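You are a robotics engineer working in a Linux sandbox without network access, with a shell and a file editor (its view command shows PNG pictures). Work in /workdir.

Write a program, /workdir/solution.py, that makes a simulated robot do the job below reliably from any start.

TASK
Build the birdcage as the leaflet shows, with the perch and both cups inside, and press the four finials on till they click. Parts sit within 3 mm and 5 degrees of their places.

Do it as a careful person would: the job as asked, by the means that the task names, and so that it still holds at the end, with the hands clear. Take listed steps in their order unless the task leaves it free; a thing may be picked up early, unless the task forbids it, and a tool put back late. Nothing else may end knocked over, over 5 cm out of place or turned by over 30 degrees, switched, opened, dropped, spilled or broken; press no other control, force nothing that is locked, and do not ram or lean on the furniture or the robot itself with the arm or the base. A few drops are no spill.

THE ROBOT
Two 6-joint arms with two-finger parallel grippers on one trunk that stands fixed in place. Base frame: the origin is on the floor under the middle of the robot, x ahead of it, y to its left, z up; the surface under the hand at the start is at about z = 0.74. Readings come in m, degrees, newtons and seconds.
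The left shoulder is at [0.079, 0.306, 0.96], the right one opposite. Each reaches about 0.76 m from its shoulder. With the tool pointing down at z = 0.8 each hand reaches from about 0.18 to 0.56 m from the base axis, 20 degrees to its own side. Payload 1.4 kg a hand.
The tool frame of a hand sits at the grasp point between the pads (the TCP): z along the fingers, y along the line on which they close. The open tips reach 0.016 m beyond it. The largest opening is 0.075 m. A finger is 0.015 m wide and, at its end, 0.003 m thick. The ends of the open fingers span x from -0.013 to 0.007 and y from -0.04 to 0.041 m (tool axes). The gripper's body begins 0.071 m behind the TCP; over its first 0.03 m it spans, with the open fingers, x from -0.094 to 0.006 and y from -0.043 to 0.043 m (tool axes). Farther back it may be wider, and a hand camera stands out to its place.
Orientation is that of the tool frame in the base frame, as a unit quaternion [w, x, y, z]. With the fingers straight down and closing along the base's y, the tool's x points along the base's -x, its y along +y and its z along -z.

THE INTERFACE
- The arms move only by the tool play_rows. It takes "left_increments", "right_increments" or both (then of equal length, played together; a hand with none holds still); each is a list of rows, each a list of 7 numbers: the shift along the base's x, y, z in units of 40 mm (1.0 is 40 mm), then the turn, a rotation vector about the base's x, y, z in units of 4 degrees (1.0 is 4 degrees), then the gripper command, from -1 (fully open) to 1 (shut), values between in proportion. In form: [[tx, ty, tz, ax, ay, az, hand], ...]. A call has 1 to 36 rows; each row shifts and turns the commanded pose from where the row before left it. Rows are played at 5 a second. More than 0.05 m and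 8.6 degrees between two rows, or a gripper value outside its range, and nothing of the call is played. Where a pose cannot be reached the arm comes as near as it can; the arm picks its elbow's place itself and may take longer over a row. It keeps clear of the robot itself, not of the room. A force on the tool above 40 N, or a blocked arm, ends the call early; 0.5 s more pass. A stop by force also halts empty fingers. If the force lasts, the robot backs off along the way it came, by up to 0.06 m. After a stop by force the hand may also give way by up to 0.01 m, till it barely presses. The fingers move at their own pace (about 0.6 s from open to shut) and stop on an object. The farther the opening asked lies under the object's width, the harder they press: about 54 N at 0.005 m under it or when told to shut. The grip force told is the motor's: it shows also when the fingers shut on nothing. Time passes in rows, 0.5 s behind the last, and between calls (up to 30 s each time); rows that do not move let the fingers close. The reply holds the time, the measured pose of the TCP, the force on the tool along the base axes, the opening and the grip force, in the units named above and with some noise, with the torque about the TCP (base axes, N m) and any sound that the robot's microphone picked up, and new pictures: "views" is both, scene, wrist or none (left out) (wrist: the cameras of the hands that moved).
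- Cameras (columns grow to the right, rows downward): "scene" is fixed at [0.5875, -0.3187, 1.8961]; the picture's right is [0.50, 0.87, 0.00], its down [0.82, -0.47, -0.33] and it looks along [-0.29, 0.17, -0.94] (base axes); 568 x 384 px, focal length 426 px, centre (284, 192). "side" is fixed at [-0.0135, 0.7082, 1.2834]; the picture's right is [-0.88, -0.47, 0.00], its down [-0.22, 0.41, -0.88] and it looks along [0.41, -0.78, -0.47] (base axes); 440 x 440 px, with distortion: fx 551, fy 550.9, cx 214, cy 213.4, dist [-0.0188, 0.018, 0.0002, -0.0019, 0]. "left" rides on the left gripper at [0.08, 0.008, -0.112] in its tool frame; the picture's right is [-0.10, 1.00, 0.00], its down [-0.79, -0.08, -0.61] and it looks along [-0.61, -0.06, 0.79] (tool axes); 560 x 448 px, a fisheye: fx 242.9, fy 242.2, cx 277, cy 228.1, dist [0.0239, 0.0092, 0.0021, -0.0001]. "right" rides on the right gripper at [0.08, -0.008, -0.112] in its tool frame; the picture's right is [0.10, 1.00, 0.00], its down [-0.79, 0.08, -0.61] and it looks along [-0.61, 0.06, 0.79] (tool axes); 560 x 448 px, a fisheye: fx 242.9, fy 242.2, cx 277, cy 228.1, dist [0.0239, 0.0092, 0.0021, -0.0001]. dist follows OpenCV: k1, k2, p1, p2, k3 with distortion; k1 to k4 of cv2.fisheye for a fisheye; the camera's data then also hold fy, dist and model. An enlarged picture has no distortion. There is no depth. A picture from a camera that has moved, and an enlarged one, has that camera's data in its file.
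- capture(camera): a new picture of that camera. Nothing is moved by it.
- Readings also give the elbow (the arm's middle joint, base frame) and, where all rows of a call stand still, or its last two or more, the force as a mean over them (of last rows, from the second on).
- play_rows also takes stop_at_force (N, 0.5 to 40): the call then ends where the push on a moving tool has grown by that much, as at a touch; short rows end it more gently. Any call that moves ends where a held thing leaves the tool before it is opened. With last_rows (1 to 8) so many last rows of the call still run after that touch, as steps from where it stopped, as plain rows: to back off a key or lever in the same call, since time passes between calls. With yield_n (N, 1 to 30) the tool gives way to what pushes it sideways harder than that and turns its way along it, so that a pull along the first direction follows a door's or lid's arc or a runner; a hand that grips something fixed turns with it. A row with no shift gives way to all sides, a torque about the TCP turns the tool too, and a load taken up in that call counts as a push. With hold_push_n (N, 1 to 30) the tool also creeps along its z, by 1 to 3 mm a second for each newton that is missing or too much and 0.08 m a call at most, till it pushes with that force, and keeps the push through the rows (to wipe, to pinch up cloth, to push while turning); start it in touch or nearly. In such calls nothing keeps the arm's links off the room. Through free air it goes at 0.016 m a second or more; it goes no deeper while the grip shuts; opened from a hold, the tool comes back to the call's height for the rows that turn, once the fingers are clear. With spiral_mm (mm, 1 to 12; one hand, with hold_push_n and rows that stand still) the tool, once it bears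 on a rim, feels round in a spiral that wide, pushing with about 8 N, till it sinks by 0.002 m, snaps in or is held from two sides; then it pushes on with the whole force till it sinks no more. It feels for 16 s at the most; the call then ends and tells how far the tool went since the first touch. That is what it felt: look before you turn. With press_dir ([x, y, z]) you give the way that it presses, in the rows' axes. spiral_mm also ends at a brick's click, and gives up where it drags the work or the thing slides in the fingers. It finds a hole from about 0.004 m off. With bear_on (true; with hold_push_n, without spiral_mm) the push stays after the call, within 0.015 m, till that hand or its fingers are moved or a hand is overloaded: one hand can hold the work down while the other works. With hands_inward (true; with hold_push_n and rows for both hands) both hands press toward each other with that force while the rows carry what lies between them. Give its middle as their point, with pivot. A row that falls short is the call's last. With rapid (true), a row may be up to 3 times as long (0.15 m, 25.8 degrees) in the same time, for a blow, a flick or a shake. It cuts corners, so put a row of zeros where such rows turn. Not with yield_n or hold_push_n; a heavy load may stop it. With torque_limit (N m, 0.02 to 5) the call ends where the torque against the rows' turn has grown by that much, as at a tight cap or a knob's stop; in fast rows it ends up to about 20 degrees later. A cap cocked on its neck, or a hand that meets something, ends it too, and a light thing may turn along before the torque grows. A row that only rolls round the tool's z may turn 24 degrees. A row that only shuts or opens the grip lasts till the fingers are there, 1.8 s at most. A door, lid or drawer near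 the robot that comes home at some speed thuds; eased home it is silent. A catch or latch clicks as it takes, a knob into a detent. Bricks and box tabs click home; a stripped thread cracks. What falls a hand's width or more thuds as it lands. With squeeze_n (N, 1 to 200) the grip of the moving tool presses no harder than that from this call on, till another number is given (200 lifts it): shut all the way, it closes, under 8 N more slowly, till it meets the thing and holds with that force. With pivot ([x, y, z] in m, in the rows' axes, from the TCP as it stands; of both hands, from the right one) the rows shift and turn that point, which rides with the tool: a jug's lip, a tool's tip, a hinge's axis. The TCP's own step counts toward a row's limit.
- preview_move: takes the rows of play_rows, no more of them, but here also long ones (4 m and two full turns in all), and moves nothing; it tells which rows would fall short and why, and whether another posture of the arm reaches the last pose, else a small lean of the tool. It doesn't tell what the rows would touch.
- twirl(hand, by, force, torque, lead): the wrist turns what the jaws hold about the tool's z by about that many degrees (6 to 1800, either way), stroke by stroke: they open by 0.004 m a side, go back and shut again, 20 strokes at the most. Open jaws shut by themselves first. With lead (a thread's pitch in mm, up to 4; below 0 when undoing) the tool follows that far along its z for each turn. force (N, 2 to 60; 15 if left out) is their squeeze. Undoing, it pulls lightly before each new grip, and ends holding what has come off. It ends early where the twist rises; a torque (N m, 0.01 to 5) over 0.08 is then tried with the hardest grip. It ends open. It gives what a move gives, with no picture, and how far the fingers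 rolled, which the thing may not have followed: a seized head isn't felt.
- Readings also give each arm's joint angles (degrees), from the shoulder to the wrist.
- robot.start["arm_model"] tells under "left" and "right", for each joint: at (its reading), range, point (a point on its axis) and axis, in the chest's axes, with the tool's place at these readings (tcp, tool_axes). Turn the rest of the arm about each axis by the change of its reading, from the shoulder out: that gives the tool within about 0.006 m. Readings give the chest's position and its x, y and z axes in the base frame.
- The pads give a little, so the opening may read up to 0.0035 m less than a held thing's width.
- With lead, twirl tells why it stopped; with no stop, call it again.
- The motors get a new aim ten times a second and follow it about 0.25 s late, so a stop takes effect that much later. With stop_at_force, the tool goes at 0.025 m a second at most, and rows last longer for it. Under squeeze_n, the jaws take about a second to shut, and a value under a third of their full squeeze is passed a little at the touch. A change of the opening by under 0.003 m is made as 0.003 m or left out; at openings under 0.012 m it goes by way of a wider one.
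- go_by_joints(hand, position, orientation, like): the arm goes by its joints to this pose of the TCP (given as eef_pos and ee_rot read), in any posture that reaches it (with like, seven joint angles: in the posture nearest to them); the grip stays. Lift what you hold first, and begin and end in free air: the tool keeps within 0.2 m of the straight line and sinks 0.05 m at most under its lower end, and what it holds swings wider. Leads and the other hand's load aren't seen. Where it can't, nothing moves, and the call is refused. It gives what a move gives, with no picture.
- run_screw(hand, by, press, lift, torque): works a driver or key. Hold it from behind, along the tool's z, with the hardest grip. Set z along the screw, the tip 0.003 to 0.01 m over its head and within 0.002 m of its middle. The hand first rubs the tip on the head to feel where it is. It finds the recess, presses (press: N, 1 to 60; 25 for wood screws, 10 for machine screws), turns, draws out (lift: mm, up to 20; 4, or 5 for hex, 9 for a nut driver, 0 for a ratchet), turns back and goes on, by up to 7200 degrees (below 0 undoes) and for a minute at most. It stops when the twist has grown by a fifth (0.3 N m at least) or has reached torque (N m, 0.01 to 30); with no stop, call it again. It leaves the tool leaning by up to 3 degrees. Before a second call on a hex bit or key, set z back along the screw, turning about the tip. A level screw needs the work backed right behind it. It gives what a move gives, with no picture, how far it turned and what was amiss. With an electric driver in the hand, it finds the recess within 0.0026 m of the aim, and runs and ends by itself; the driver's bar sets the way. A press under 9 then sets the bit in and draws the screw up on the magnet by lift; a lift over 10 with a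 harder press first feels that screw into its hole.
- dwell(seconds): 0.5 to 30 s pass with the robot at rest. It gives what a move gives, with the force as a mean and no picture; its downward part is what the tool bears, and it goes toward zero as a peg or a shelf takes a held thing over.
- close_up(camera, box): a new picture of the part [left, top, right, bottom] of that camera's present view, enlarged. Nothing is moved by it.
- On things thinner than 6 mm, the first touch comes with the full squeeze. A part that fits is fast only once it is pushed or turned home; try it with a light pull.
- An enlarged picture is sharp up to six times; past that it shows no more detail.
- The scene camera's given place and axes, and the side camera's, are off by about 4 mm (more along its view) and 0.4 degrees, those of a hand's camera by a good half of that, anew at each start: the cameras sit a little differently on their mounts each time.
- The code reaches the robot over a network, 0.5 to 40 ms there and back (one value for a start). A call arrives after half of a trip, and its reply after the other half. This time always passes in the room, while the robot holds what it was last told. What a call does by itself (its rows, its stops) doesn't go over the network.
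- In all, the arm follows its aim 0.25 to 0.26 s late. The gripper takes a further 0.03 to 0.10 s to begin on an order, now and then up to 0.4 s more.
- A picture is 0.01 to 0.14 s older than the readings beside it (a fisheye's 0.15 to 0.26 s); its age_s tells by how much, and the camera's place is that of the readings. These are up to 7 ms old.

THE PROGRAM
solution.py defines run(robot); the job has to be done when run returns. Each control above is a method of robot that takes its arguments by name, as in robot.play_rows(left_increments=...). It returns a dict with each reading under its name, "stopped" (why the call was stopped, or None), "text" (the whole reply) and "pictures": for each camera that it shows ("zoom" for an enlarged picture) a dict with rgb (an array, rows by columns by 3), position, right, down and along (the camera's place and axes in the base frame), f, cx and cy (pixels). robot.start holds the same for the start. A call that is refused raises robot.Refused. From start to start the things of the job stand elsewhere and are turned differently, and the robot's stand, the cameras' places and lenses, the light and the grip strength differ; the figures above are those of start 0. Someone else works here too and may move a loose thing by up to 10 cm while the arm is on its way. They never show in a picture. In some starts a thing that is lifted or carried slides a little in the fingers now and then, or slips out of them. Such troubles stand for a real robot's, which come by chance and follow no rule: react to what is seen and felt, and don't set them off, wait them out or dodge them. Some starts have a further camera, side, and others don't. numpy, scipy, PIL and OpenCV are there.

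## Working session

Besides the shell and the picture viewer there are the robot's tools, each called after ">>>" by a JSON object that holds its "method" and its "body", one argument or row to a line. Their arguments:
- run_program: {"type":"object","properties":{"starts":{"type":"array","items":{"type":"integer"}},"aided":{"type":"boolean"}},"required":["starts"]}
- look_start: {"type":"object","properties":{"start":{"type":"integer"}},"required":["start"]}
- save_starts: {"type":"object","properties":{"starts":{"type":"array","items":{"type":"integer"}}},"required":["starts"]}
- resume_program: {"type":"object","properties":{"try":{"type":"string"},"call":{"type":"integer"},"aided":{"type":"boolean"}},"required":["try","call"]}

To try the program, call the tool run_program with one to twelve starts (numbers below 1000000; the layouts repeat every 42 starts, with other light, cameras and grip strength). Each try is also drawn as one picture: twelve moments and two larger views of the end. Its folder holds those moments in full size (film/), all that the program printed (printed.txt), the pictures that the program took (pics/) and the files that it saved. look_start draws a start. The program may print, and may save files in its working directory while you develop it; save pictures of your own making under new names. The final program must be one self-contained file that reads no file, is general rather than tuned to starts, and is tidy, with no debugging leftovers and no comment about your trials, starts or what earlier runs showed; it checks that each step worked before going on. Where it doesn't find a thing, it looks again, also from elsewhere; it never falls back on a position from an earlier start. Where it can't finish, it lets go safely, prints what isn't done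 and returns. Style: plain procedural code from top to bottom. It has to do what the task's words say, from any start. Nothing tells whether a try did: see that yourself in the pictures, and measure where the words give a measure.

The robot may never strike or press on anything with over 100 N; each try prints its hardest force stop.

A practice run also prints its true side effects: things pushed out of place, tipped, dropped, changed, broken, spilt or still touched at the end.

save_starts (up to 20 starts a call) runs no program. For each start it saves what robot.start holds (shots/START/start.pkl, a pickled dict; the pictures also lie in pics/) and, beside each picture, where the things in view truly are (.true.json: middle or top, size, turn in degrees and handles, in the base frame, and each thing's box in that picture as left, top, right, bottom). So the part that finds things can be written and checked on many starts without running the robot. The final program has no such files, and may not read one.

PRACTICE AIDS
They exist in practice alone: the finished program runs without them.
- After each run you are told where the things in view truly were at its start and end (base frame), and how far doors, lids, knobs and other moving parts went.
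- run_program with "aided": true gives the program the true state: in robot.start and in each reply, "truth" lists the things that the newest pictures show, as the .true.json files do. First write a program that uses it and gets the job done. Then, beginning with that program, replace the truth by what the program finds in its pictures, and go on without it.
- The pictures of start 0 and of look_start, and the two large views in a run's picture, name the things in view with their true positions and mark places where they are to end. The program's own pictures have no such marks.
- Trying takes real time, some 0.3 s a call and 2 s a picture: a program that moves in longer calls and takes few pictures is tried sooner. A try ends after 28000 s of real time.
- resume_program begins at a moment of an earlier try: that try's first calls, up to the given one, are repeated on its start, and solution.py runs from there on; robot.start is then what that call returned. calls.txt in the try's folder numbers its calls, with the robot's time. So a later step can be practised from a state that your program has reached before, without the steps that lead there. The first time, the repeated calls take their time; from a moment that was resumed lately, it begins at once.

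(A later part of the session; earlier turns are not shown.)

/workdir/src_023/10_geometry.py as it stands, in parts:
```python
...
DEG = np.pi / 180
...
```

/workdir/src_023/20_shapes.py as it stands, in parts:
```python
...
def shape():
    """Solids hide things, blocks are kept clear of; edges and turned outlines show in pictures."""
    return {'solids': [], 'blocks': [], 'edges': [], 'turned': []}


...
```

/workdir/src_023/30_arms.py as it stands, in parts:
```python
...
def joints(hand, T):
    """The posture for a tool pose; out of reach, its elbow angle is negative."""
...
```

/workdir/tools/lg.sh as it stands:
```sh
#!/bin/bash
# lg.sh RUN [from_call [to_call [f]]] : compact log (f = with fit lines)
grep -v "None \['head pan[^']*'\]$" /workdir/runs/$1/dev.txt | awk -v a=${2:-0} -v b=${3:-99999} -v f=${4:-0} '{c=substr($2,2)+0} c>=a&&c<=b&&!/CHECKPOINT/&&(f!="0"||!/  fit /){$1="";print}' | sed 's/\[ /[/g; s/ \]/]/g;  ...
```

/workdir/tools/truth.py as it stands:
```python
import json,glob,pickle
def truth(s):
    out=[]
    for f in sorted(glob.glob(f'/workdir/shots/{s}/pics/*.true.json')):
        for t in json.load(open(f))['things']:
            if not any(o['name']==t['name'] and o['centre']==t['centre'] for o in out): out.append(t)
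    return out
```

View /workdir/my/a.png

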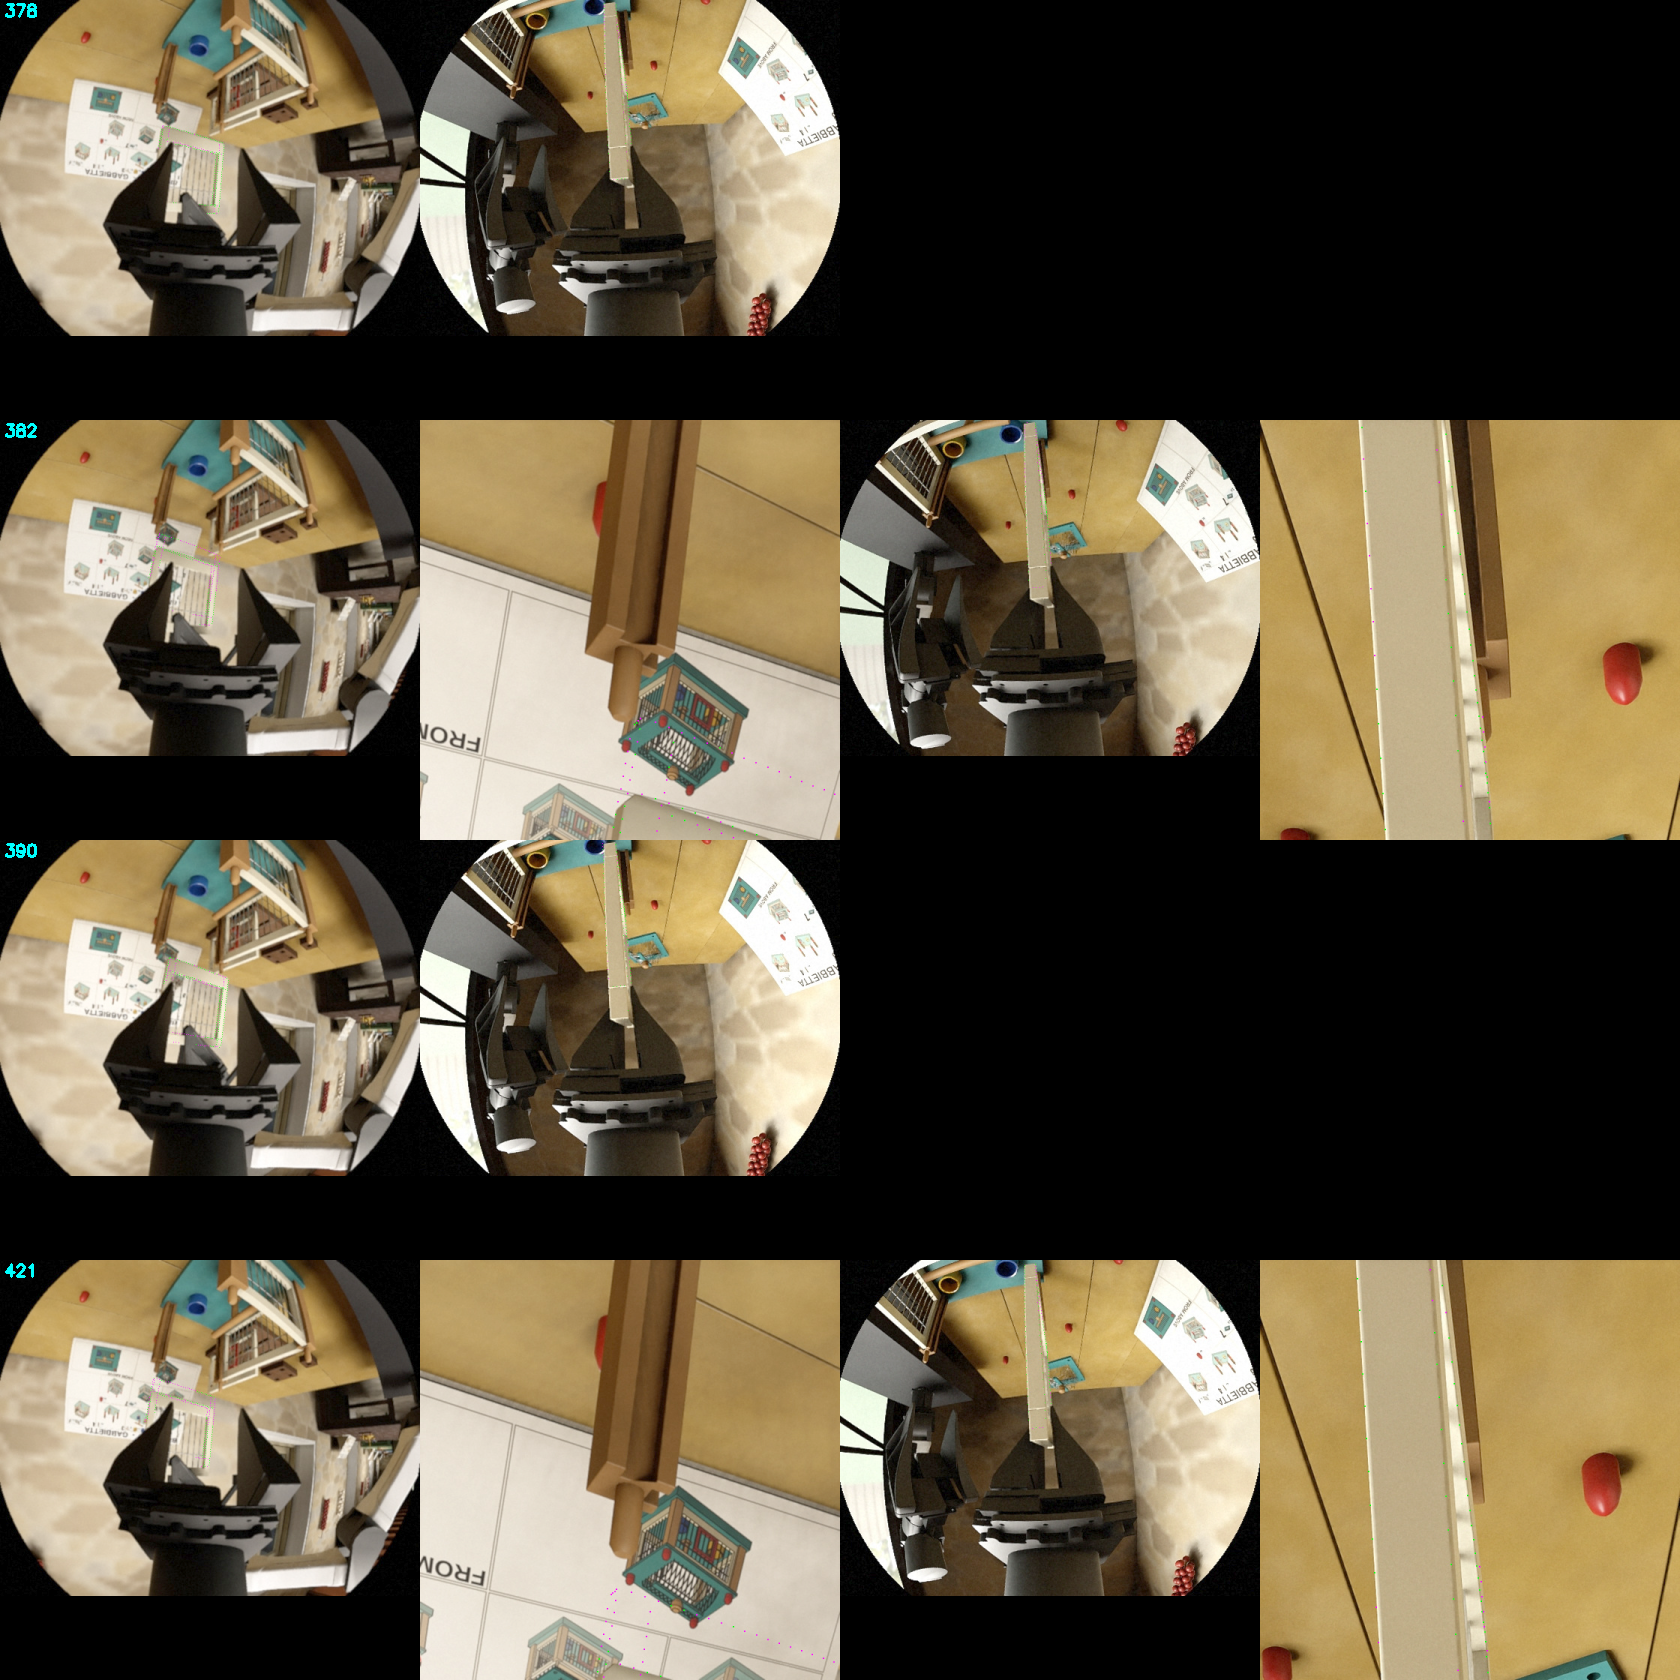

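```bash
cd /workdir; mv tools/mont.py tools/fm.py; cat > tools/mont.py <<'E'
import cv2,numpy as np
def mont(ims,out,width=1700):
    rows=[[]]
    for im in ims:
        if sum(i.shape[1] for i in rows[-1])+im.shape[1]>width and rows[-1]: rows.append([])
        rows[-1].append(im)
    R=[np.hstack([cv2.copyMakeBorder(i,0,max(j.shape[0] for j in r)-i.shape[0],0,0,0) for i in r]) for r in rows]
    W=max(r.shape[1] for r in R)
    cv2.imwrite(out,np.vstack([cv2.copyMakeBorder(r,0,0,0,W-r.shape[1],0) for r in R]))
E
cat > tools/jt.py <<'E'
exec(open('/workdir/tools/dev.py').read())
np.set_printoptions(precision=1,suppress=True,linewidth=200)
run,h,a,b=sys.argv[1],sys.argv[2],int(sys.argv[3]),int(sys.argv[4])
for c,m in pickle.load(open('/workdir/runs/%s/moves.pkl'%run,'rb')):
    if a<=c<=b:
        A,r,F,Q=m[h]; print(c,joints(h,A)/DEG,(joints(h,r)-joints(h,A))/DEG,r[:3,3]*1000,(r-A)[:3,3]*1000,np.array(F))
E
python3 tools/jt.py 023_start103 left 509 535; sed -n 520,527p runs/023_start103/calls.txt | cut -c1-200
```

```text
509 [-15.3  17.1 125.   -0.1  10.7  -9.8] [ 0.2 -0.4 -0.   0.5 -0.4  0.2] [459.4 215.6 842.4] [-0.7  1.   1.5] [1.  0.9 1.4]
510 [-15.4  17.3 125.   -0.3  10.8  -9.9] [-0.1 -0.3 -0.   0.5  0.2  0.1] [459.3 214.7 841.4] [-1.   0.5  1. ] [ 3.1 -0.4  0.1]
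511 [-15.4  17.3 125.   -0.3  10.8  -9.9] [-0.1 -0.4  0.4 -0.1  0.1  0.1] [459.1 214.4 841.1] [-1.2  0.2  0.7] [1.8 0.1 0.6]
512 [-15.4  12.1 120.9   9.   10.8  -9.8] [ 0.  -0.2  0.1  0.3 -0.   0.1] [458.6 215.4 880.2] [-1.5  0.8 -0.2] [ 0.1  0.2 -0.6]
513 [-34.2  40.8  40.1  76.1 -36.7  48. ] [-0.   0.1 -1.4  1.7  0.5 -0.1] [ 419.   -31.4 1041.2] [-2.3  2.6  3.6] [ 0.6 -1.1  2.3]
514 [-34.2  40.8  39.8  76.5 -36.6  47.9] [-0.   0.2 -0.7  1.   0.4 -0.1] [ 419.4  -31.5 1039.3] [-1.3  1.9  0.8] [-1.6  0.1  0.3]
517 [-36.1  48.8  25.8  84.5 -32.6  47.6] [ 0.1 -0.4  1.2 -0.2 -0.1  0.1] [ 421.6  -39.7 1027.8] [-1.   1.7 -1.9] [ 0.9 -0.2 -0.1]
522 [-33.7  43.6  34.2  80.3 -37.2  48.8] [-0.5 -1.8  2.  -1.7  0.8 -1. ] [ 421.6  -33.1 1046.5] [-2.1 -1.7  5.6] [-7.   3.9 -4.8]
525 [-36.1 -17.4  86.2  86.9 -34.1  46.4] [  0.2  35.4 -37.1   0.7  -0.5  -0.9] [ 322.6   25.1 1141.8] [128.6 -94.5   6.8] [ 0.4  1.  -3.4]
526 [-34.   42.1  34.   77.  -38.3  46.2] [-0.3  0.3 -1.6  1.   0.5 -0.1] [ 425.2  -41.6 1062.9] [-1.3 -0.4  3.8] [ 1.2 -1.3  1.4]
529 [-34.8  46.5  30.5  81.2 -35.8  47.5] [-0.  -1.7  3.  -1.9  0.1 -0. ] [ 424.3  -39.7 1033.7] [-0.6  0.6  1. ] [-2.6  1.6 -2.9]
534 [-14.9  10.5 117.3  14.6  10.5  -9.8] [-19.   45.2 -99.9  66.1 -40.3  48.9] [ 464.5  -42.9 1013.8] [   2.4 -259.5  112.7] [-2.5  1.5  1. ]
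535 [-14.9  10.5 117.3  14.6  10.5  -9.8] [ 0.5  0.8 -0.  -0.3 -0.5  0.1] [462.8 218.5 896. ] [ 0.7  1.9 -5.1] [-2.   0.3  0.5]
520 687.0 s capture
521 687.0 s close_up
522 689.6 s play_rows
523 689.7 s capture
524 690.1 s capture
525 696.2 s play_rows
526 698.2 s play_rows
527 698.2 s capture
```

```bash
cd /workdir; W=200 tools/lg.sh 023_start103 514 533 f | grep "locate<"; W=200 tools/lg.sh 023_start103 563 571 f | grep "locate<"; python3 tools/fm.py 023_start103 my/a.png 1.5 378:0,0,560,300 380:0,0,1120,300 381:0,0,560,300 381:560,260,1120,560
```

```text
#515 fit 376 locate<see_cage ['floor'] x1 share .68 n 1789 [-.8 2.9 1.7] [.4 -.1 -.1]
#516 fit 377 locate<see_cage ['floor'] x1 share .72 n 943 [2.3 .4 1.2] [-.1 -.1 .1]
#519 fit 379 locate<see_cage ['floor'] x2 share .67 n 1965 [.6 -1.3 .5] [-0 -0 -.2]
#521 fit 380 locate<see_cage ['floor'] x2 share .66 n 1098 [-3.1 2 .5] [.4 .7 -.1]
#523 fit 386 locate<see_cage ['floor'] x1 share .67 n 1792 [-0 .1 .1] [0 0 0]
#524 fit 387 locate<see_cage ['floor'] x1 share .34 n 920 [2.7 -7.1 -.4] [-.8 -.3 .2]
#524 fit 388 locate<see_cage ['floor'] x1 share .73 n 970 [10 -6.2 5.5] [-.9 -1.2 .2]
#527 fit 393 locate<see_cage ['floor'] x1 share .68 n 1791 [-.1 -.1 .1] [0 0 0]
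#528 fit 394 locate<see_cage ['floor'] x1 share .25 n 668 [-1.5 .5 .6] [.1 .2 -0]
#528 fit 395 locate<see_cage ['floor'] x1 share .25 n 667 [-1.8 .7 .4] [.1 .2 -0]
#528 fit 396 locate<see_cage ['floor'] x1 share .62 n 551 [-8.4 11.1 -4.9] [1.2 1.2 -.4]
#531 fit 401 locate<see_cage ['floor'] x2 share .69 n 1965 [-0 -.1 .1] [-0 -0 -0]
#533 fit 402 locate<see_cage ['floor'] x2 share .70 n 985 [-.6 -5.7 .5] [-.4 -.2 .2]
#564 fit 413 locate<see_cage ['floor'] x1 share .68 n 1774 [-.8 .8 0] [0 0 .1]
#565 fit 414 locate<see_cage ['floor'] x1 share .70 n 930 [2.8 .7 1.3] [-0 -.1 .1]
#568 fit 416 locate<see_cage ['floor'] x2 share .70 n 1949 [.6 -.6 .1] [-0 -0 -0]
#570 fit 417 locate<see_cage ['floor'] x2 share .19 n 1085 [-3.4 .9 1] [.2 .4 .2]
#570 fit 418 locate<see_cage ['floor'] x2 share .68 n 922 [-12.4 8.2 -5.4] [1.4 1.8 -.1]
```

View /workdir/my/a.png

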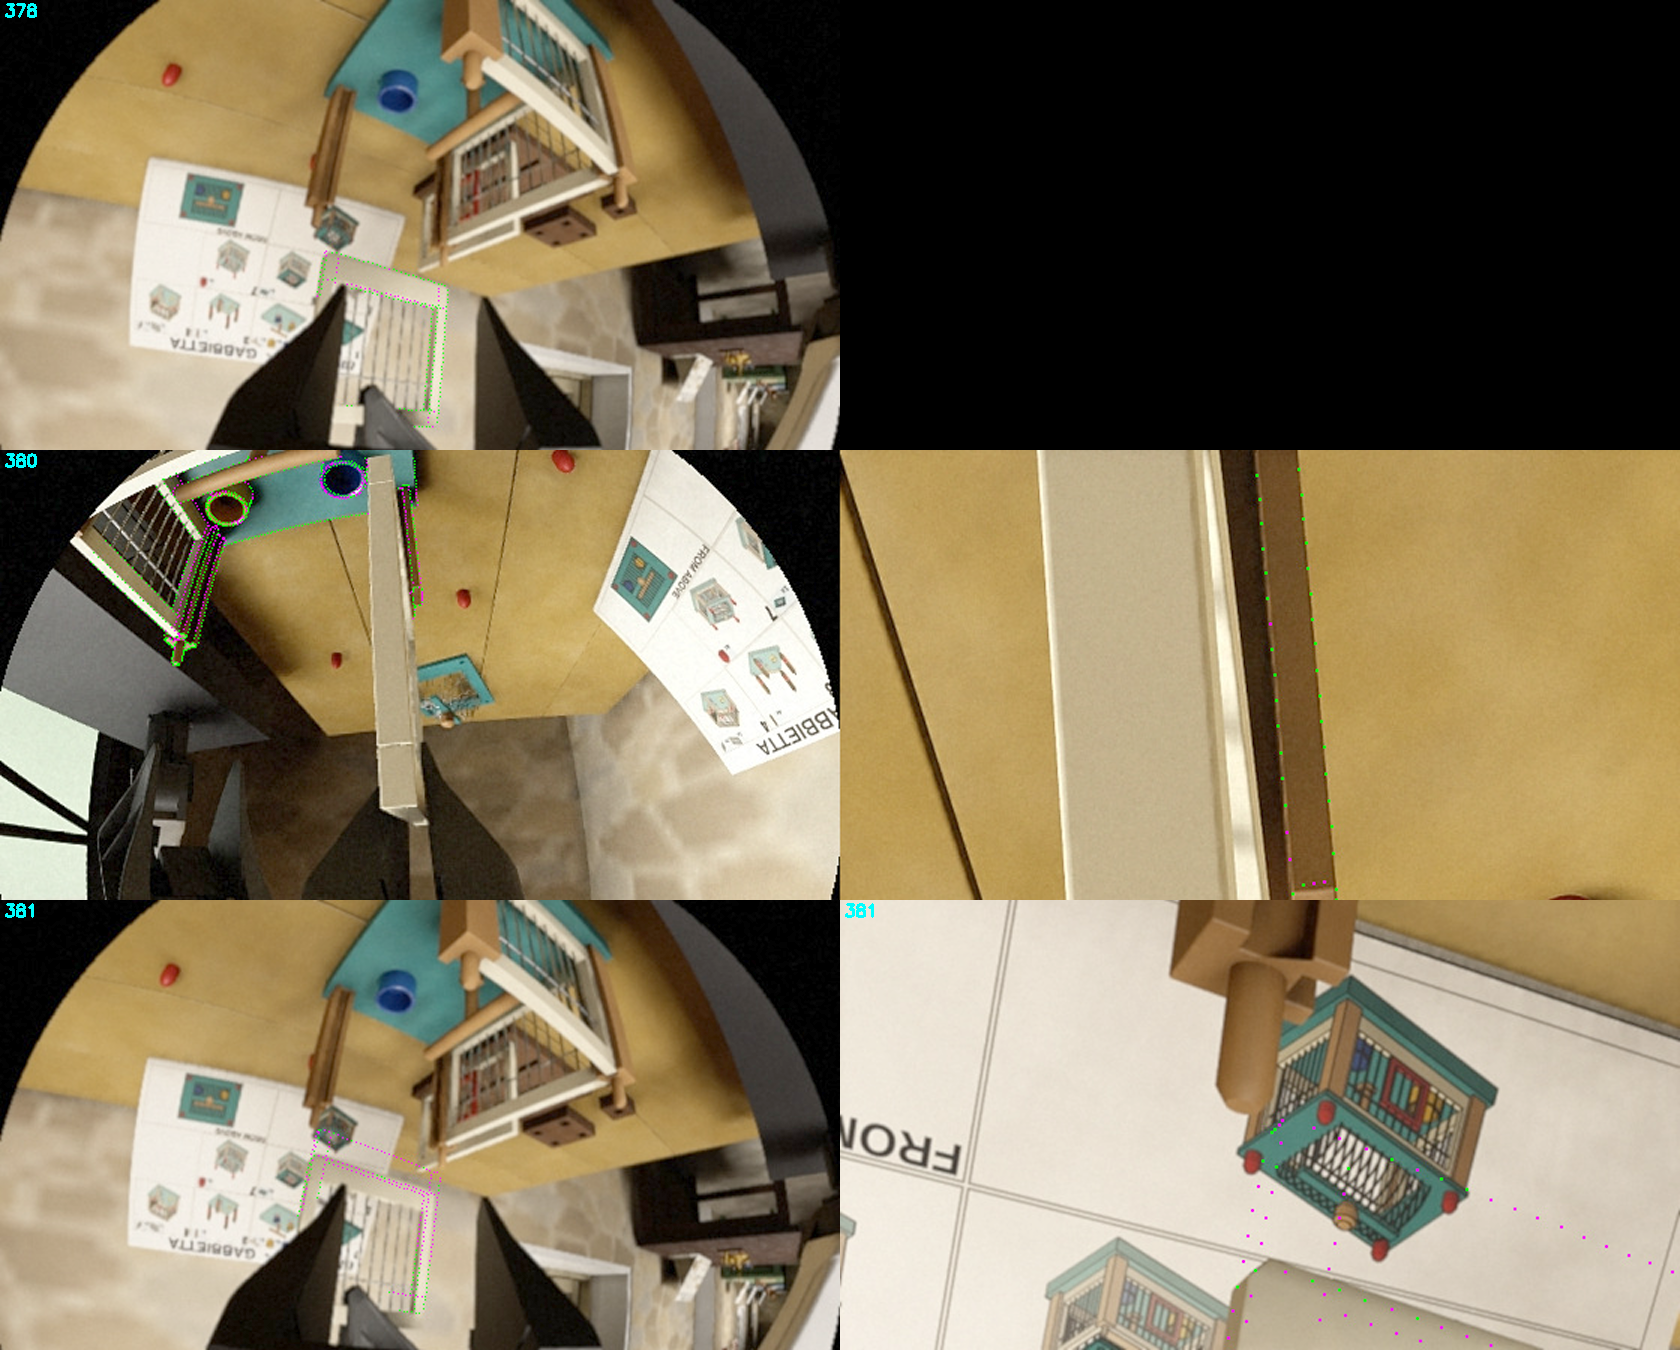

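```bash
cd /workdir; cat > tools/elb.py <<'E'
exec(open('/workdir/tools/dev.py').read())
import re
for r in sys.argv[1:]:
    M=pickle.load(open(r+'/moves.pkl','rb')); L=open(r+'/dev.txt').read().split('\n'); ev=[]
    for l in L:
        w=l.split()
        if len(w)>3 and w[2]=='TAKE': ev.append(dict(c=int(w[1][1:]),name=' '.join(w[3:w.index('left' if 'left' in w else 'right')]),h='left' if 'left' in w else 'right',m=0,t=0,s=0,sc=w[w.index('left' if 'left' in w else 'right')+1],e=99999))
        elif len(w)>2 and ev:
            if w[2]=='miss': ev[-1]['m']+=1
            if w[2]=='TROUBLE': ev[-1]['t']+=1
            if w[2]=='SLID': ev[-1]['s']+=1
            if w[2]=='LETGO': ev[-1]['e']=int(w[1][1:])
    out=[]
    for e in ev:
        if 'panel' in e['name'] or 'roof' in e['name']:
            q=np.array([joints(e['h'],m[e['h']][1]) for c,m in M if e['c']<c<=e['e']])
            out.append('%s/%s %s J3=%.0f J4=%.0f m%d%s%s'%(e['name'][:2],e['h'][0],e['sc'],q[:,2].min()/DEG,q[:,3].max()/DEG,e['m'],' S%d'%e['s'] if e['s'] else '',' T%d'%e['t'] if e['t'] else ''))
    print(r[5:],' | '.join(out))
E
python3 tools/elb.py runs/017_* runs/019_* runs/022_* runs/023_*; W=150 tools/lg.sh 023_start99 730 900 | cut -c1-150
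```

```text
017_start11 lo/l 3.59 J3=83 J4=63 m3 S1 | sh/l 3.20 J3=31 J4=79 m25 S1 T4 | sh/l 3.24 J3=33 J4=79 m2 S1 | sh/l 3.80 J3=76 J4=66 m3 | do/r 3.59 J3=57 J4=70 m2 | ro/r 3.94 J3=60 J4=70 m0 T1 | ro/r 3.95 J3=74 J4=64 m1
017_start20 lo/l 3.49 J3=79 J4=75 m2 | sh/l 3.16 J3=73 J4=75 m2 | sh/l 3.57 J3=109 J4=64 m5 | do/l 3.61 J3=89 J4=66 m2 | ro/r 3.83 J3=62 J4=71 m19 S4 T4 | ro/r 3.83 J3=63 J4=70 m12 S3 T4
017_start3 
017_start4 lo/r 3.68 J3=60 J4=70 m2 | sh/r 3.10 J3=55 J4=72 m2 | sh/l 3.72 J3=64 J4=70 m2 | do/r 3.83 J3=68 J4=70 m2 | ro/r 3.91 J3=51 J4=63 m36 S2 T2
019_start2 lo/l 3.23 J3=76 J4=77 m5 | sh/l 3.76 J3=96 J4=66 m5 | sh/l 3.51 J3=83 J4=66 m5 | do/l 3.38 J3=75 J4=80 m5 S3 | ro/r 3.83 J3=67 J4=61 m9 S1
019_start20 lo/l 3.71 J3=93 J4=63 m5 S1 | sh/l 3.75 J3=90 J4=67 m5 S1 | sh/l 3.39 J3=66 J4=66 m10 S3 | do/l 3.25 J3=63 J4=72 m5 S1 | ro/r 3.91 J3=73 J4=76 m10 S2
019_start3 lo/r 3.59 J3=52 J4=70 m5 S1 | sh/l 3.83 J3=60 J4=68 m5 S1 | sh/l 2.88 J3=45 J4=57 m8 S1 | do/r 3.80 J3=52 J4=62 m5 | ro/r 3.95 J3=57 J4=65 m10
019_start36 lo/l 3.67 J3=93 J4=65 m5 | sh/l 3.16 J3=53 J4=78 m5 S2 | sh/l 3.72 J3=91 J4=65 m5 | do/l 3.25 J3=65 J4=72 m5 | ro/r 3.91 J3=76 J4=63 m9 S1
022_start102 lo/l 3.37 J3=73 J4=77 m5 S1 | sh/l 3.40 J3=76 J4=70 m8 | sh/l 3.72 J3=101 J4=63 m5 | do/l 3.27 J3=72 J4=76 m5 | ro/r 3.90 J3=66 J4=63 m9
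022_start97 lo/l 3.59 J3=80 J4=63 m5 | sh/l 3.41 J3=38 J4=72 m12 S7 T1 | sh/l 3.75 J3=73 J4=63 m5 S1 | do/r 3.76 J3=63 J4=70 m5 S1 | ro/r 3.96 J3=78 J4=67 m10
022_start98 
022_start99 lo/l 3.57 J3=80 J4=66 m36 S17 T4 | lo/l 2.90 J3=76 J4=70 m0 T1 | lo/l 2.45 J3=76 J4=70 m0 T1 | sh/l 3.32 J3=76 J4=66 m11 S2 | lo/l 1.82 J3=80 J4=70 m0 T1 | lo/l 1.36 J3=80 J4=70 m0 T1 | lo/l 1.12 J3=81 J4=70 m0 T1 | lo/l 1.09 J3=81 J4=70 m0 T1 | lo/l 1.09 J3=81 J4=70 m0 T1 | lo/l 1.09 J3=81 J4=70 m0 T1 | lo/l 1.09 J3=81 J4=67 m13 S6 T2
023_start103 lo/l 3.52 J3=81 J4=65 m5 | sh/l 3.70 J3=79 J4=67 m7 | sh/l 2.92 J3=17 J4=88 m2 S2 T2 | sh/l 2.22 J3=19 J4=88 m1 S1 T3
023_start105 lo/l 3.81 J3=96 J4=63 m5 | sh/l 3.83 J3=97 J4=64 m5 S1 T1 | sh/r 3.43 J3=56 J4=59 m5 | sh/l 3.75 J3=97 J4=64 m5 S1 | do/l 3.60 J3=73 J4=67 m5 | ro/r 3.91 J3=61 J4=65 m9 S1
023_start98 lo/r 3.61 J3=58 J4=69 m5 | sh/r 3.05 J3=52 J4=73 m5 S1 | sh/l 3.72 J3=63 J4=66 m5 T1 | sh/l 3.71 J3=59 J4=69 m5 S1 | do/r 3.81 J3=66 J4=77 m5 | ro/r 3.95 J3=86 J4=65 m9
023_start99 lo/l 3.57 J3=85 J4=63 m5 S1 | sh/l 3.83 J3=102 J4=63 m7 | sh/l 3.55 J3=78 J4=65 m5 | do/l 3.78 J3=99 J4=64 m23 S8 T2 | ro/r 3.86 J3=65 J4=65 m9
#730 SITS short panel 2
#730 TAKE door panel left 3.78 [-12 24 106 16 7 -12]>[-46 -9 138 24 -20 38] to [238 80 764]/-90
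#738 held .007 [1.3 -.9 -1.2]
#740 WATCH True [58 -32 117 52 3 2] eye [272 -118 326]
#742 SLID door panel [.4 3.4 1] [.6 -.3 -0]
#747 miss [.48 -.13 0] ['post 1'] [.4 -.1 29.2] [-1 .1 -.1] F [-.2 1.5 .2]
#760 miss [.81 1.25 -0] ['post 1'] [.5 1.1 -9.5] [.7 .2 -.2] F [1.2 -1 .6]
#760 IN [.5 1.1 -9.5] [.7 .2 -.2] F [1.2 -1 .6]
#764 miss [1.09 2.79 0] ['post 3'] [1.1 2.5 2.4] [1 .2 -.3] F [1.2 -1 .6]
#771 miss [1 1.53 -0] ['post 3'] [1 1.4 -6.7] [.2 -0 -.3] F [2.3 -2.4 1.5]
#771 IN [1 1.4 -6.7] [.2 -0 -.3] F [2.3 -2.4 1.5]
#778 SLID door panel [1.3 2.2 2.7] [1 -.2 .4]
#778 miss [-1.05 1.45 0] [-1.1 1.5 2.5] [.6 0 .3] F [-3 6 12.7]
#785 SLID door panel [1.3 3.1 -0] [1.5 -.6 .4]
#785 miss [-.11 4.59 0] [-.1 4.6 2.9] [1.6 -.3 .4] F [-.7 1.7 9]
#792 miss [-1.41 .46 0] [-1.4 .5 3.2] [.6 .3 -.2] F [0 3 10.2]
#799 miss [-2.16 .25 0] [-2.2 .3 3.9] [.6 .3 .1] F [-2.7 3.9 9.7]
#801 TROUBLE the door panel does not go home
#803 WATCH True [58 -27 120 43 4 2] eye [248 -104 298]
#810 miss [1.1 1.8 0] ['post 1'] [1.1 1.6 26.6] [0 -.2 -.1] F [-.6 1 -3.2]
#823 miss [1.04 .82 -0] ['post 1'] [.6 .4 -7.6] [.1 0 0] F [.7 -.8 1.6]
#823 IN [.6 .4 -7.6] [.1 0 0] F [.7 -.8 1.6]
#827 miss [.47 2.14 0] ['post 3'] [.5 1.8 1.2] [.4 .1 -.2] F [.7 -.8 1.6]
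#834 miss [.97 1.35 -0] ['post 3'] [1 1.3 -7.4] [.4 0 -.2] F [.3 1 .7]
#834 IN [1 1.3 -7.4] [.4 0 -.2] F [.3 1 .7]
#841 SLID door panel [-.2 4.5 .7] [1.6 -.2 0]
#841 miss [-.23 2.62 0] [-.2 2.6 4.5] [1.4 -.5 .3] F [-1.8 3.2 12.3]
#849 SLID door panel [1.3 3.3 .2] [1.3 -.6 -.1]
#849 miss [-.31 2.29 0] [-.3 2.3 4.2] [.8 -.4 -.1] F [-.1 3.3 12.1]
#856 SLID door panel [.5 3.3 -1.1] [1.2 -.1 .1]
#856 miss [-.33 3.84 0] [-.3 3.8 3.3] [1 -.2 .1] F [-.7 3.6 8.1]
#863 miss [-.32 3.9 0] [-.3 3.9 3.5] [.4 -.1 -.3] F [.3 4.7 10.9]
#865 TROUBLE the door panel does not go home
#866 WATCH True [58 -27 120 43 4 2] eye [245 -105 296]
#868 SLID door panel [-2.8 4.4 -4.6] [-.4 1.7 -.6]
#873 miss [1.47 .72 0] ['post 1'] [.8 .6 27.7] [-.5 .3 .1] F [-1.2 1.8 -1.5]
#886 miss [-2.84 1.28 0] ['post 1'] [-2.7 -.9 .3] [.9 -1.1 -1.6] F [-.4 .7 8.2]
#891 SLID door panel [.2 -3.4 1.4] [1.1 -.8 -.2]
#891 miss [-2.07 .52 0] ['post 1'] [-2.7 -.3 1] [-.6 -.1 .5] F [.5 -1.7 .2]
#898 miss [1.09 .83 -0] ['post 1'] [.4 -.2 -6.8] [-0 .1 .4] F [1.7 -1.1 2.2]
#898 IN [.4 -.2 -6.8] [-0 .1 .4] F [1.7 -1.1 2.2]
```

```bash
cd /workdir; W=170 tools/lg.sh 023_start99 985 1140 f | grep -v "locate<see_cage" | cut -c1-170 | head -110
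```

```text
#987 held .0164 [1.1 .1 -.6]
#989 fit 956 seen<see_load ['finial'] x1 share .39 n 57 [.1 -0 .1] [-0 .1 0]
#989 fit 957 seen<<genexpr> ['finial'] x1 share .38 n 57 [-.3 .1 1.9] [1.2 2.3 0]
#989 fit 958 seen<<genexpr> ['finial'] x1 share .39 n 57 [.4 -.4 9.7] [1.1 2.1 0]
#989 fit 959 seen<<genexpr> ['finial'] x1 share .19 n 65 [2.4 -1.2 7.8] [-1.5 -2.8 -0]
#991 LETGO finial 3 [.7 -1.3 1] [-.5 -.2 .3] [-5.9 .7 12.4]
#996 fit 960 examine<see_rest ['finial'] x1 share .37 n 94 [1.2 -2.7 -1.2] [-0 -0 -8]
#996 fit 961 examine<see_rest ['finial'] x1 share .19 n 107 [8.7 -2.6 -5.6] [-0 0 -38.1]
#996 fit 962 examine<see_rest ['finial'] x1 share .26 n 92 [3.2 -1 -1.3] [-0 -0 35.1]
#996 fit 963 examine<see_rest ['finial'] x1 share .39 n 94 [1 -3.6 -2.6] [0 -0 -1.1]
#996 fit 964 examine<see_rest ['finial'] x1 share .19 n 92 [10.3 -6 -4.3] [0 0 -44.3]
#996 fit 965 examine<see_rest ['finial'] x1 share .24 n 108 [3 -7.8 -4.1] [-0 -0 28.9]
#996 fit 966 examine<see_rest ['finial'] x1 share .61 n 94 [-3.5 -.6 1.2] [0 0 2.4]
#996 REST finial 3 ('[1.4 -3.7 -3.1] [-9.6 -17.5 2.4]', 'stands')
#996 TAKE finial 4 left 2.50 [-0 27 130 19 36 -92]>[15 50 106 54 -8 -13] to [280 320 743]/-150
#999 fit 967 examine<see_rest ['finial'] x1 share .59 n 90 [-0 -.9 -.2] [-0 0 .1]
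#999 fit 968 examine<see_rest ['finial'] x1 share .19 n 100 [1.2 17.1 -9.4] [-0 0 -26.1]
#999 fit 969 examine<see_rest ['finial'] x1 share .22 n 115 [-2.9 13.4 -8.1] [-0 0 6.7]
#999 fit 970 examine<see_rest ['finial'] x1 share .37 n 106 [-0 4.2 -1.6] [0 -0 -.5]
#999 fit 971 examine<see_rest ['finial'] x1 share .25 n 114 [3.4 6.3 -4.1] [-0 -0 -11.7]
#999 fit 972 examine<see_rest ['finial'] x1 share .22 n 99 [3.6 6.2 -2.7] [0 -0 9.9]
#999 fit 973 examine<see_rest ['finial'] x1 share .22 n 99 [.6 5.4 -6.1] [0 0 -.5]
#999 REST finial 4 ('[-0 -1.1 0] [-0 -0 .1]', 'lies')
#1001 fit 974 locate<see ['finial'] x2 share .69 n 180 [.5 2.3 -.2] [.1 -0 .3]
#1004 fit 975 locate<see ['finial'] x2 share .61 n 182 [-.1 -.6 -.2] [0 0 -.5]
#1007 held .0164 [1.1 .5 -1.4]
#1009 fit 976 seen<see_load ['finial'] x1 share .68 n 44 [1 .7 -.3] [-.1 .1 -0]
#1011 LETGO finial 4 [-.4 -.4 3] [0 .3 -.1] [-.3 1.4 6.4]
#1016 fit 977 examine<see_rest ['finial'] x1 share .20 n 85 [6.6 6.2 -8.3] [0 0 5.1]
#1016 fit 978 examine<see_rest ['finial'] x1 share .21 n 76 [.9 6.8 -9.2] [0 -0 .7]
#1016 fit 979 examine<see_rest ['finial'] x1 share .12 n 85 [1.8 .4 -13.5] [0 -0 -3.7]
#1016 fit 980 examine<see_rest ['finial'] x1 share .09 n 85 [2.9 -.9 -17.3] [-0 -0 -.7]
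#1016 fit 981 examine<see_rest ['finial'] x1 share .14 n 86 [2.2 -4.9 -8.6] [0 0 .8]
#1016 fit 982 examine<see_rest ['finial'] x1 share .22 n 85 [7.9 -3.6 -12.2] [0 -0 3.8]
#1016 fit 983 examine<see_rest ['finial'] x1 share .32 n 77 [2 1 -9.9] [0 0 .4]
#1016 REST finial 4 ('[-.8 -.1 -3.1] [-10.1 17.3 .4]', 'stands')
#1016 TAKE finial 1 right 3.99 [19 23 133 20 16 -68]>[56 12 103 53 11 -31] to [240 -11 902]/90
#1020 fit 984 examine<see_rest ['finial'] x1 share .32 n 119 [1 5.2 -10] [0 -0 7.6]
#1020 fit 985 examine<see_rest ['finial'] x1 share .12 n 116 [1.9 2.7 -8.1] [0 -0 -22]
#1020 fit 986 examine<see_rest ['finial'] x1 share .16 n 91 [6.5 1.6 -5.8] [0 0 3.1]
#1020 fit 987 examine<see_rest ['finial'] x1 share .26 n 98 [.8 2.9 -5.8] [0 0 -1.4]
#1020 fit 988 examine<see_rest ['finial'] x1 share .12 n 92 [-4.7 2.2 -7.2] [0 -0 -.7]
#1020 fit 989 examine<see_rest ['finial'] x1 share .11 n 114 [1 .3 -3.4] [-0 0 21.9]
#1020 fit 990 examine<see_rest ['finial'] x1 share .64 n 90 [.5 -.1 -1.4] [0 0 -.2]
#1020 REST finial 1 ('[.6 -1 0] [0 0 -.2]', 'stands')
#1022 fit 991 locate<see ['finial'] x2 share .77 n 180 [.2 .6 -.5] [0 -.2 0]
#1025 fit 992 locate<see ['finial'] x2 share .56 n 182 [-.2 -.7 0] [-0 -0 0]
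#1025 fit 993 locate<see ['finial'] x2 share .57 n 180 [-.2 -.7 0] [-0 -.1 0]
#1025 fit 994 locate<see ['finial'] x2 share .57 n 184 [-.1 -.4 -.4] [.3 -.1 -.1]
#1025 fit 995 locate<see ['finial'] x2 share .57 n 182 [-.1 -.5 -.3] [.1 -.1 -.1]
#1029 held .0164 [.9 -.8 -1]
#1031 fit 997 seen<see_load ['finial'] x1 share .37 n 50 [-.1 .4 .3] [.1 0 0]
#1031 fit 998 seen<<genexpr> ['finial'] x1 share .16 n 55 [-0 -2.4 -2.9] [1.2 .2 0]
#1031 fit 999 seen<<genexpr> ['finial'] x1 share .49 n 49 [-.3 4 6.3] [-.6 .2 .1]
#1031 fit 1000 seen<<genexpr> ['finial'] x1 share .40 n 42 [-.2 13.2 7.2] [13 .3 .1]
#1031 SLID finial 1 [-.3 4 -3.7] [-.6 .2 .1]
#1034 fit 1005 seen<see_load ['finial'] x2 share .39 n 96 [-.1 -.8 .1] [-.4 0 0]
#1034 fit 1006 seen<<genexpr> ['finial'] x2 share .43 n 96 [-.1 -1 2.1] [-2 .3 -0]
#1034 fit 1007 seen<<genexpr> ['finial'] x2 share .15 n 80 [-.9 7.5 2.2] [14.3 .1 .4]
#1034 fit 1008 seen<<genexpr> ['finial'] x2 share .24 n 110 [-2 15.1 5.5] [17.7 1.3 1.2]
#1034 fit 1009 miss<g ['post'] x2 share .71 n 489 [-.2 .4 -0] [.1 -.2 -.1]
#1034 miss [-.71 -1.94 0] ['post 1', 'roof'] [-1.4 -1.9 5.8] [-.4 -.1 -0] F [1.7 1.9 1.8]
#1037 IN [.5 1.9 -5.1] [.4 -.3 -.1] F [1.3 1.1 8.6]
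#1047 CLICK False over lowest -5.0
#1047 LETGO finial 1 [-1.9 -4 -7.1] [-.7 .3 -0] [-1.3 -1.1 15.4]
#1049 !! play_rows None ['heard: thud']
#1050 !! play_rows None ['heard: thud']
#1051 fit 1014 seen<check_seat ['finial'] x1 share .03 n 90 [-.2 0 .1] [0 0 -0]
#1051 fit 1015 seen<<genexpr> ['finial'] x1 share .06 n 84 [-3.3 -.3 .7] [-.4 6.4 -0]
#1051 fit 1016 seen<<genexpr> ['finial'] x1 share .06 n 88 [-3.2 -.1 1.1] [-.3 6.2 -0]
#1051 fit 1017 seen<<genexpr> ['finial'] x1 share .06 n 88 [-3.2 -.1 1.1] [-.3 6 -0]
#1051 TROUBLE the finial 1 does not sit right
#1054 fit 1018 examine<forget_moved ['finial'] x1 share .85 n 78 [4.6 3.8 -1] [0 0 .7]
#1055 fit 1019 examine<forget_moved ['finial'] x1 share .63 n 77 [2.3 -0 -1.6] [0 0 -.4]
#1056 fit 1020 examine<forget_moved ['finial'] x1 share .47 n 76 [6.9 .1 -1.5] [0 0 -.6]
#1057 fit 1021 examine<spot ['finial'] x1 share .21 n 69 [-3.9 -2.3 -0] [-0 -0 -3.2]
#1057 fit 1022 examine<spot ['finial'] x1 share .18 n 64 [-1 5.3 -.2] [0 -0 -13.3]
#1057 fit 1023 examine<spot ['finial'] x1 share .22 n 95 [-9.2 -3.4 -.1] [-0 0 11.8]
#1057 fit 1024 examine<spot ['finial'] x1 share .21 n 83 [-8.4 -3.6 -.3] [-0 0 -8.3]
#1057 fit 1025 examine<spot ['finial'] x1 share .24 n 65 [.2 -7.6 -.2] [0 -0 -0]
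#1057 fit 1026 examine<spot ['finial'] x1 share .19 n 72 [-4.4 -1.5 .3] [-0 0 .4]
#1057 fit 1027 examine<spot ['finial'] x1 share .76 n 47 [-3.6 -1.5 -.6] [0 0 0]
#1058 fit 1028 examine<spot ['finial'] x1 share .27 n 89 [-.5 -5.2 .2] [0 0 -.6]
#1058 fit 1029 examine<spot ['finial'] x1 share .25 n 88 [-1 2 -.1] [-0 -0 -20.9]
#1058 fit 1030 examine<spot ['finial'] x1 share .28 n 66 [-5.9 -5.4 -.2] [-0 -0 -.8]
#1058 fit 1031 examine<spot ['finial'] x1 share .41 n 72 [3.1 -7.8 .3] [-0 -0 15.1]
#1058 fit 1032 examine<spot ['finial'] x1 share .31 n 67 [5.2 -5 -0] [0 0 1]
#1058 fit 1033 examine<spot ['finial'] x1 share .30 n 64 [-.7 -5.5 .1] [-0 -0 -17.5]
#1058 fit 1034 examine<spot ['finial'] x1 share .72 n 48 [-.1 -5 0] [0 0 0]
#1059 fit 1035 examine<spot ['finial'] x1 share .15 n 90 [-7.8 3.8 .2] [-0 0 -11.9]
#1059 fit 1036 examine<spot ['finial'] x1 share .22 n 67 [-.1 4 -.1] [-0 0 .6]
#1059 fit 1037 examine<spot ['finial'] x1 share .25 n 74 [-6.2 9.6 .1] [0 0 3.4]
#1059 fit 1038 examine<spot ['finial'] x1 share .21 n 66 [-8.7 11.9 .1] [-0 0 -6.8]
#1059 fit 1039 examine<spot ['finial'] x1 share .16 n 90 [-11.1 1.2 .1] [0 -0 9.9]
#1059 fit 1040 examine<spot ['finial'] x1 share .18 n 92 [-7.3 1.2 -0] [-0 0 .7]
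#1059 fit 1041 examine<spot ['finial'] x1 share .68 n 46 [-7 4.6 -.5] [0 0 .1]
#1060 fit 1042 examine<spot ['finial'] x1 share .17 n 77 [7 -3.4 .5] [-0 0 -4.4]
#1060 fit 1043 examine<spot ['finial'] x1 share .17 n 91 [4.1 -7.4 .3] [0 -0 4.3]
#1060 fit 1044 examine<spot ['finial'] x1 share .20 n 85 [8.4 -11.2 .3] [0 -0 -1.5]
#1060 fit 1045 examine<spot ['finial'] x1 share .11 n 77 [8.3 -6.5 .5] [0 -0 -7.6]
#1060 fit 1046 examine<spot ['finial'] x1 share .12 n 76 [10.6 -3.7 .2] [-0 0 7.8]
#1060 fit 1047 examine<spot ['finial'] x1 share .25 n 78 [9.6 -.9 .5] [-0 -0 2.6]
#1060 fit 1048 examine<spot ['finial'] x1 share .68 n 47 [8.9 -5.5 -0] [0 0 .2]
#1063 fit 1049 examine<spot ['finial'] x1 share .08 n 46 [-2.9 -3 .2] [0 0 3]
#1063 fit 1050 examine<spot ['finial'] x1 share .09 n 53 [1.9 -5.8 -.7] [-0 0 14.4]
#1063 fit 1051 examine<spot ['finial'] x1 share .06 n 64 [-3.9 -2.7 -.7] [0 -0 -0]
#1063 fit 1052 examine<spot ['finial'] x1 share .05 n 71 [-2.3 -.1 .1] [-0 0 -4.4]
#1063 fit 1053 examine<spot ['finial'] x1 share .10 n 39 [-.3 -1.9 -.3] [-0 0 10.7]
#1063 fit 1054 examine<spot ['finial'] x1 share .07 n 47 [-4.2 -3.5 -.2] [0 -0 -2.4]
#1063 fit 1055 examine<spot ['finial'] x1 share .10 n 62 [-.1 -1 -.1] [0 0 -0]
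```

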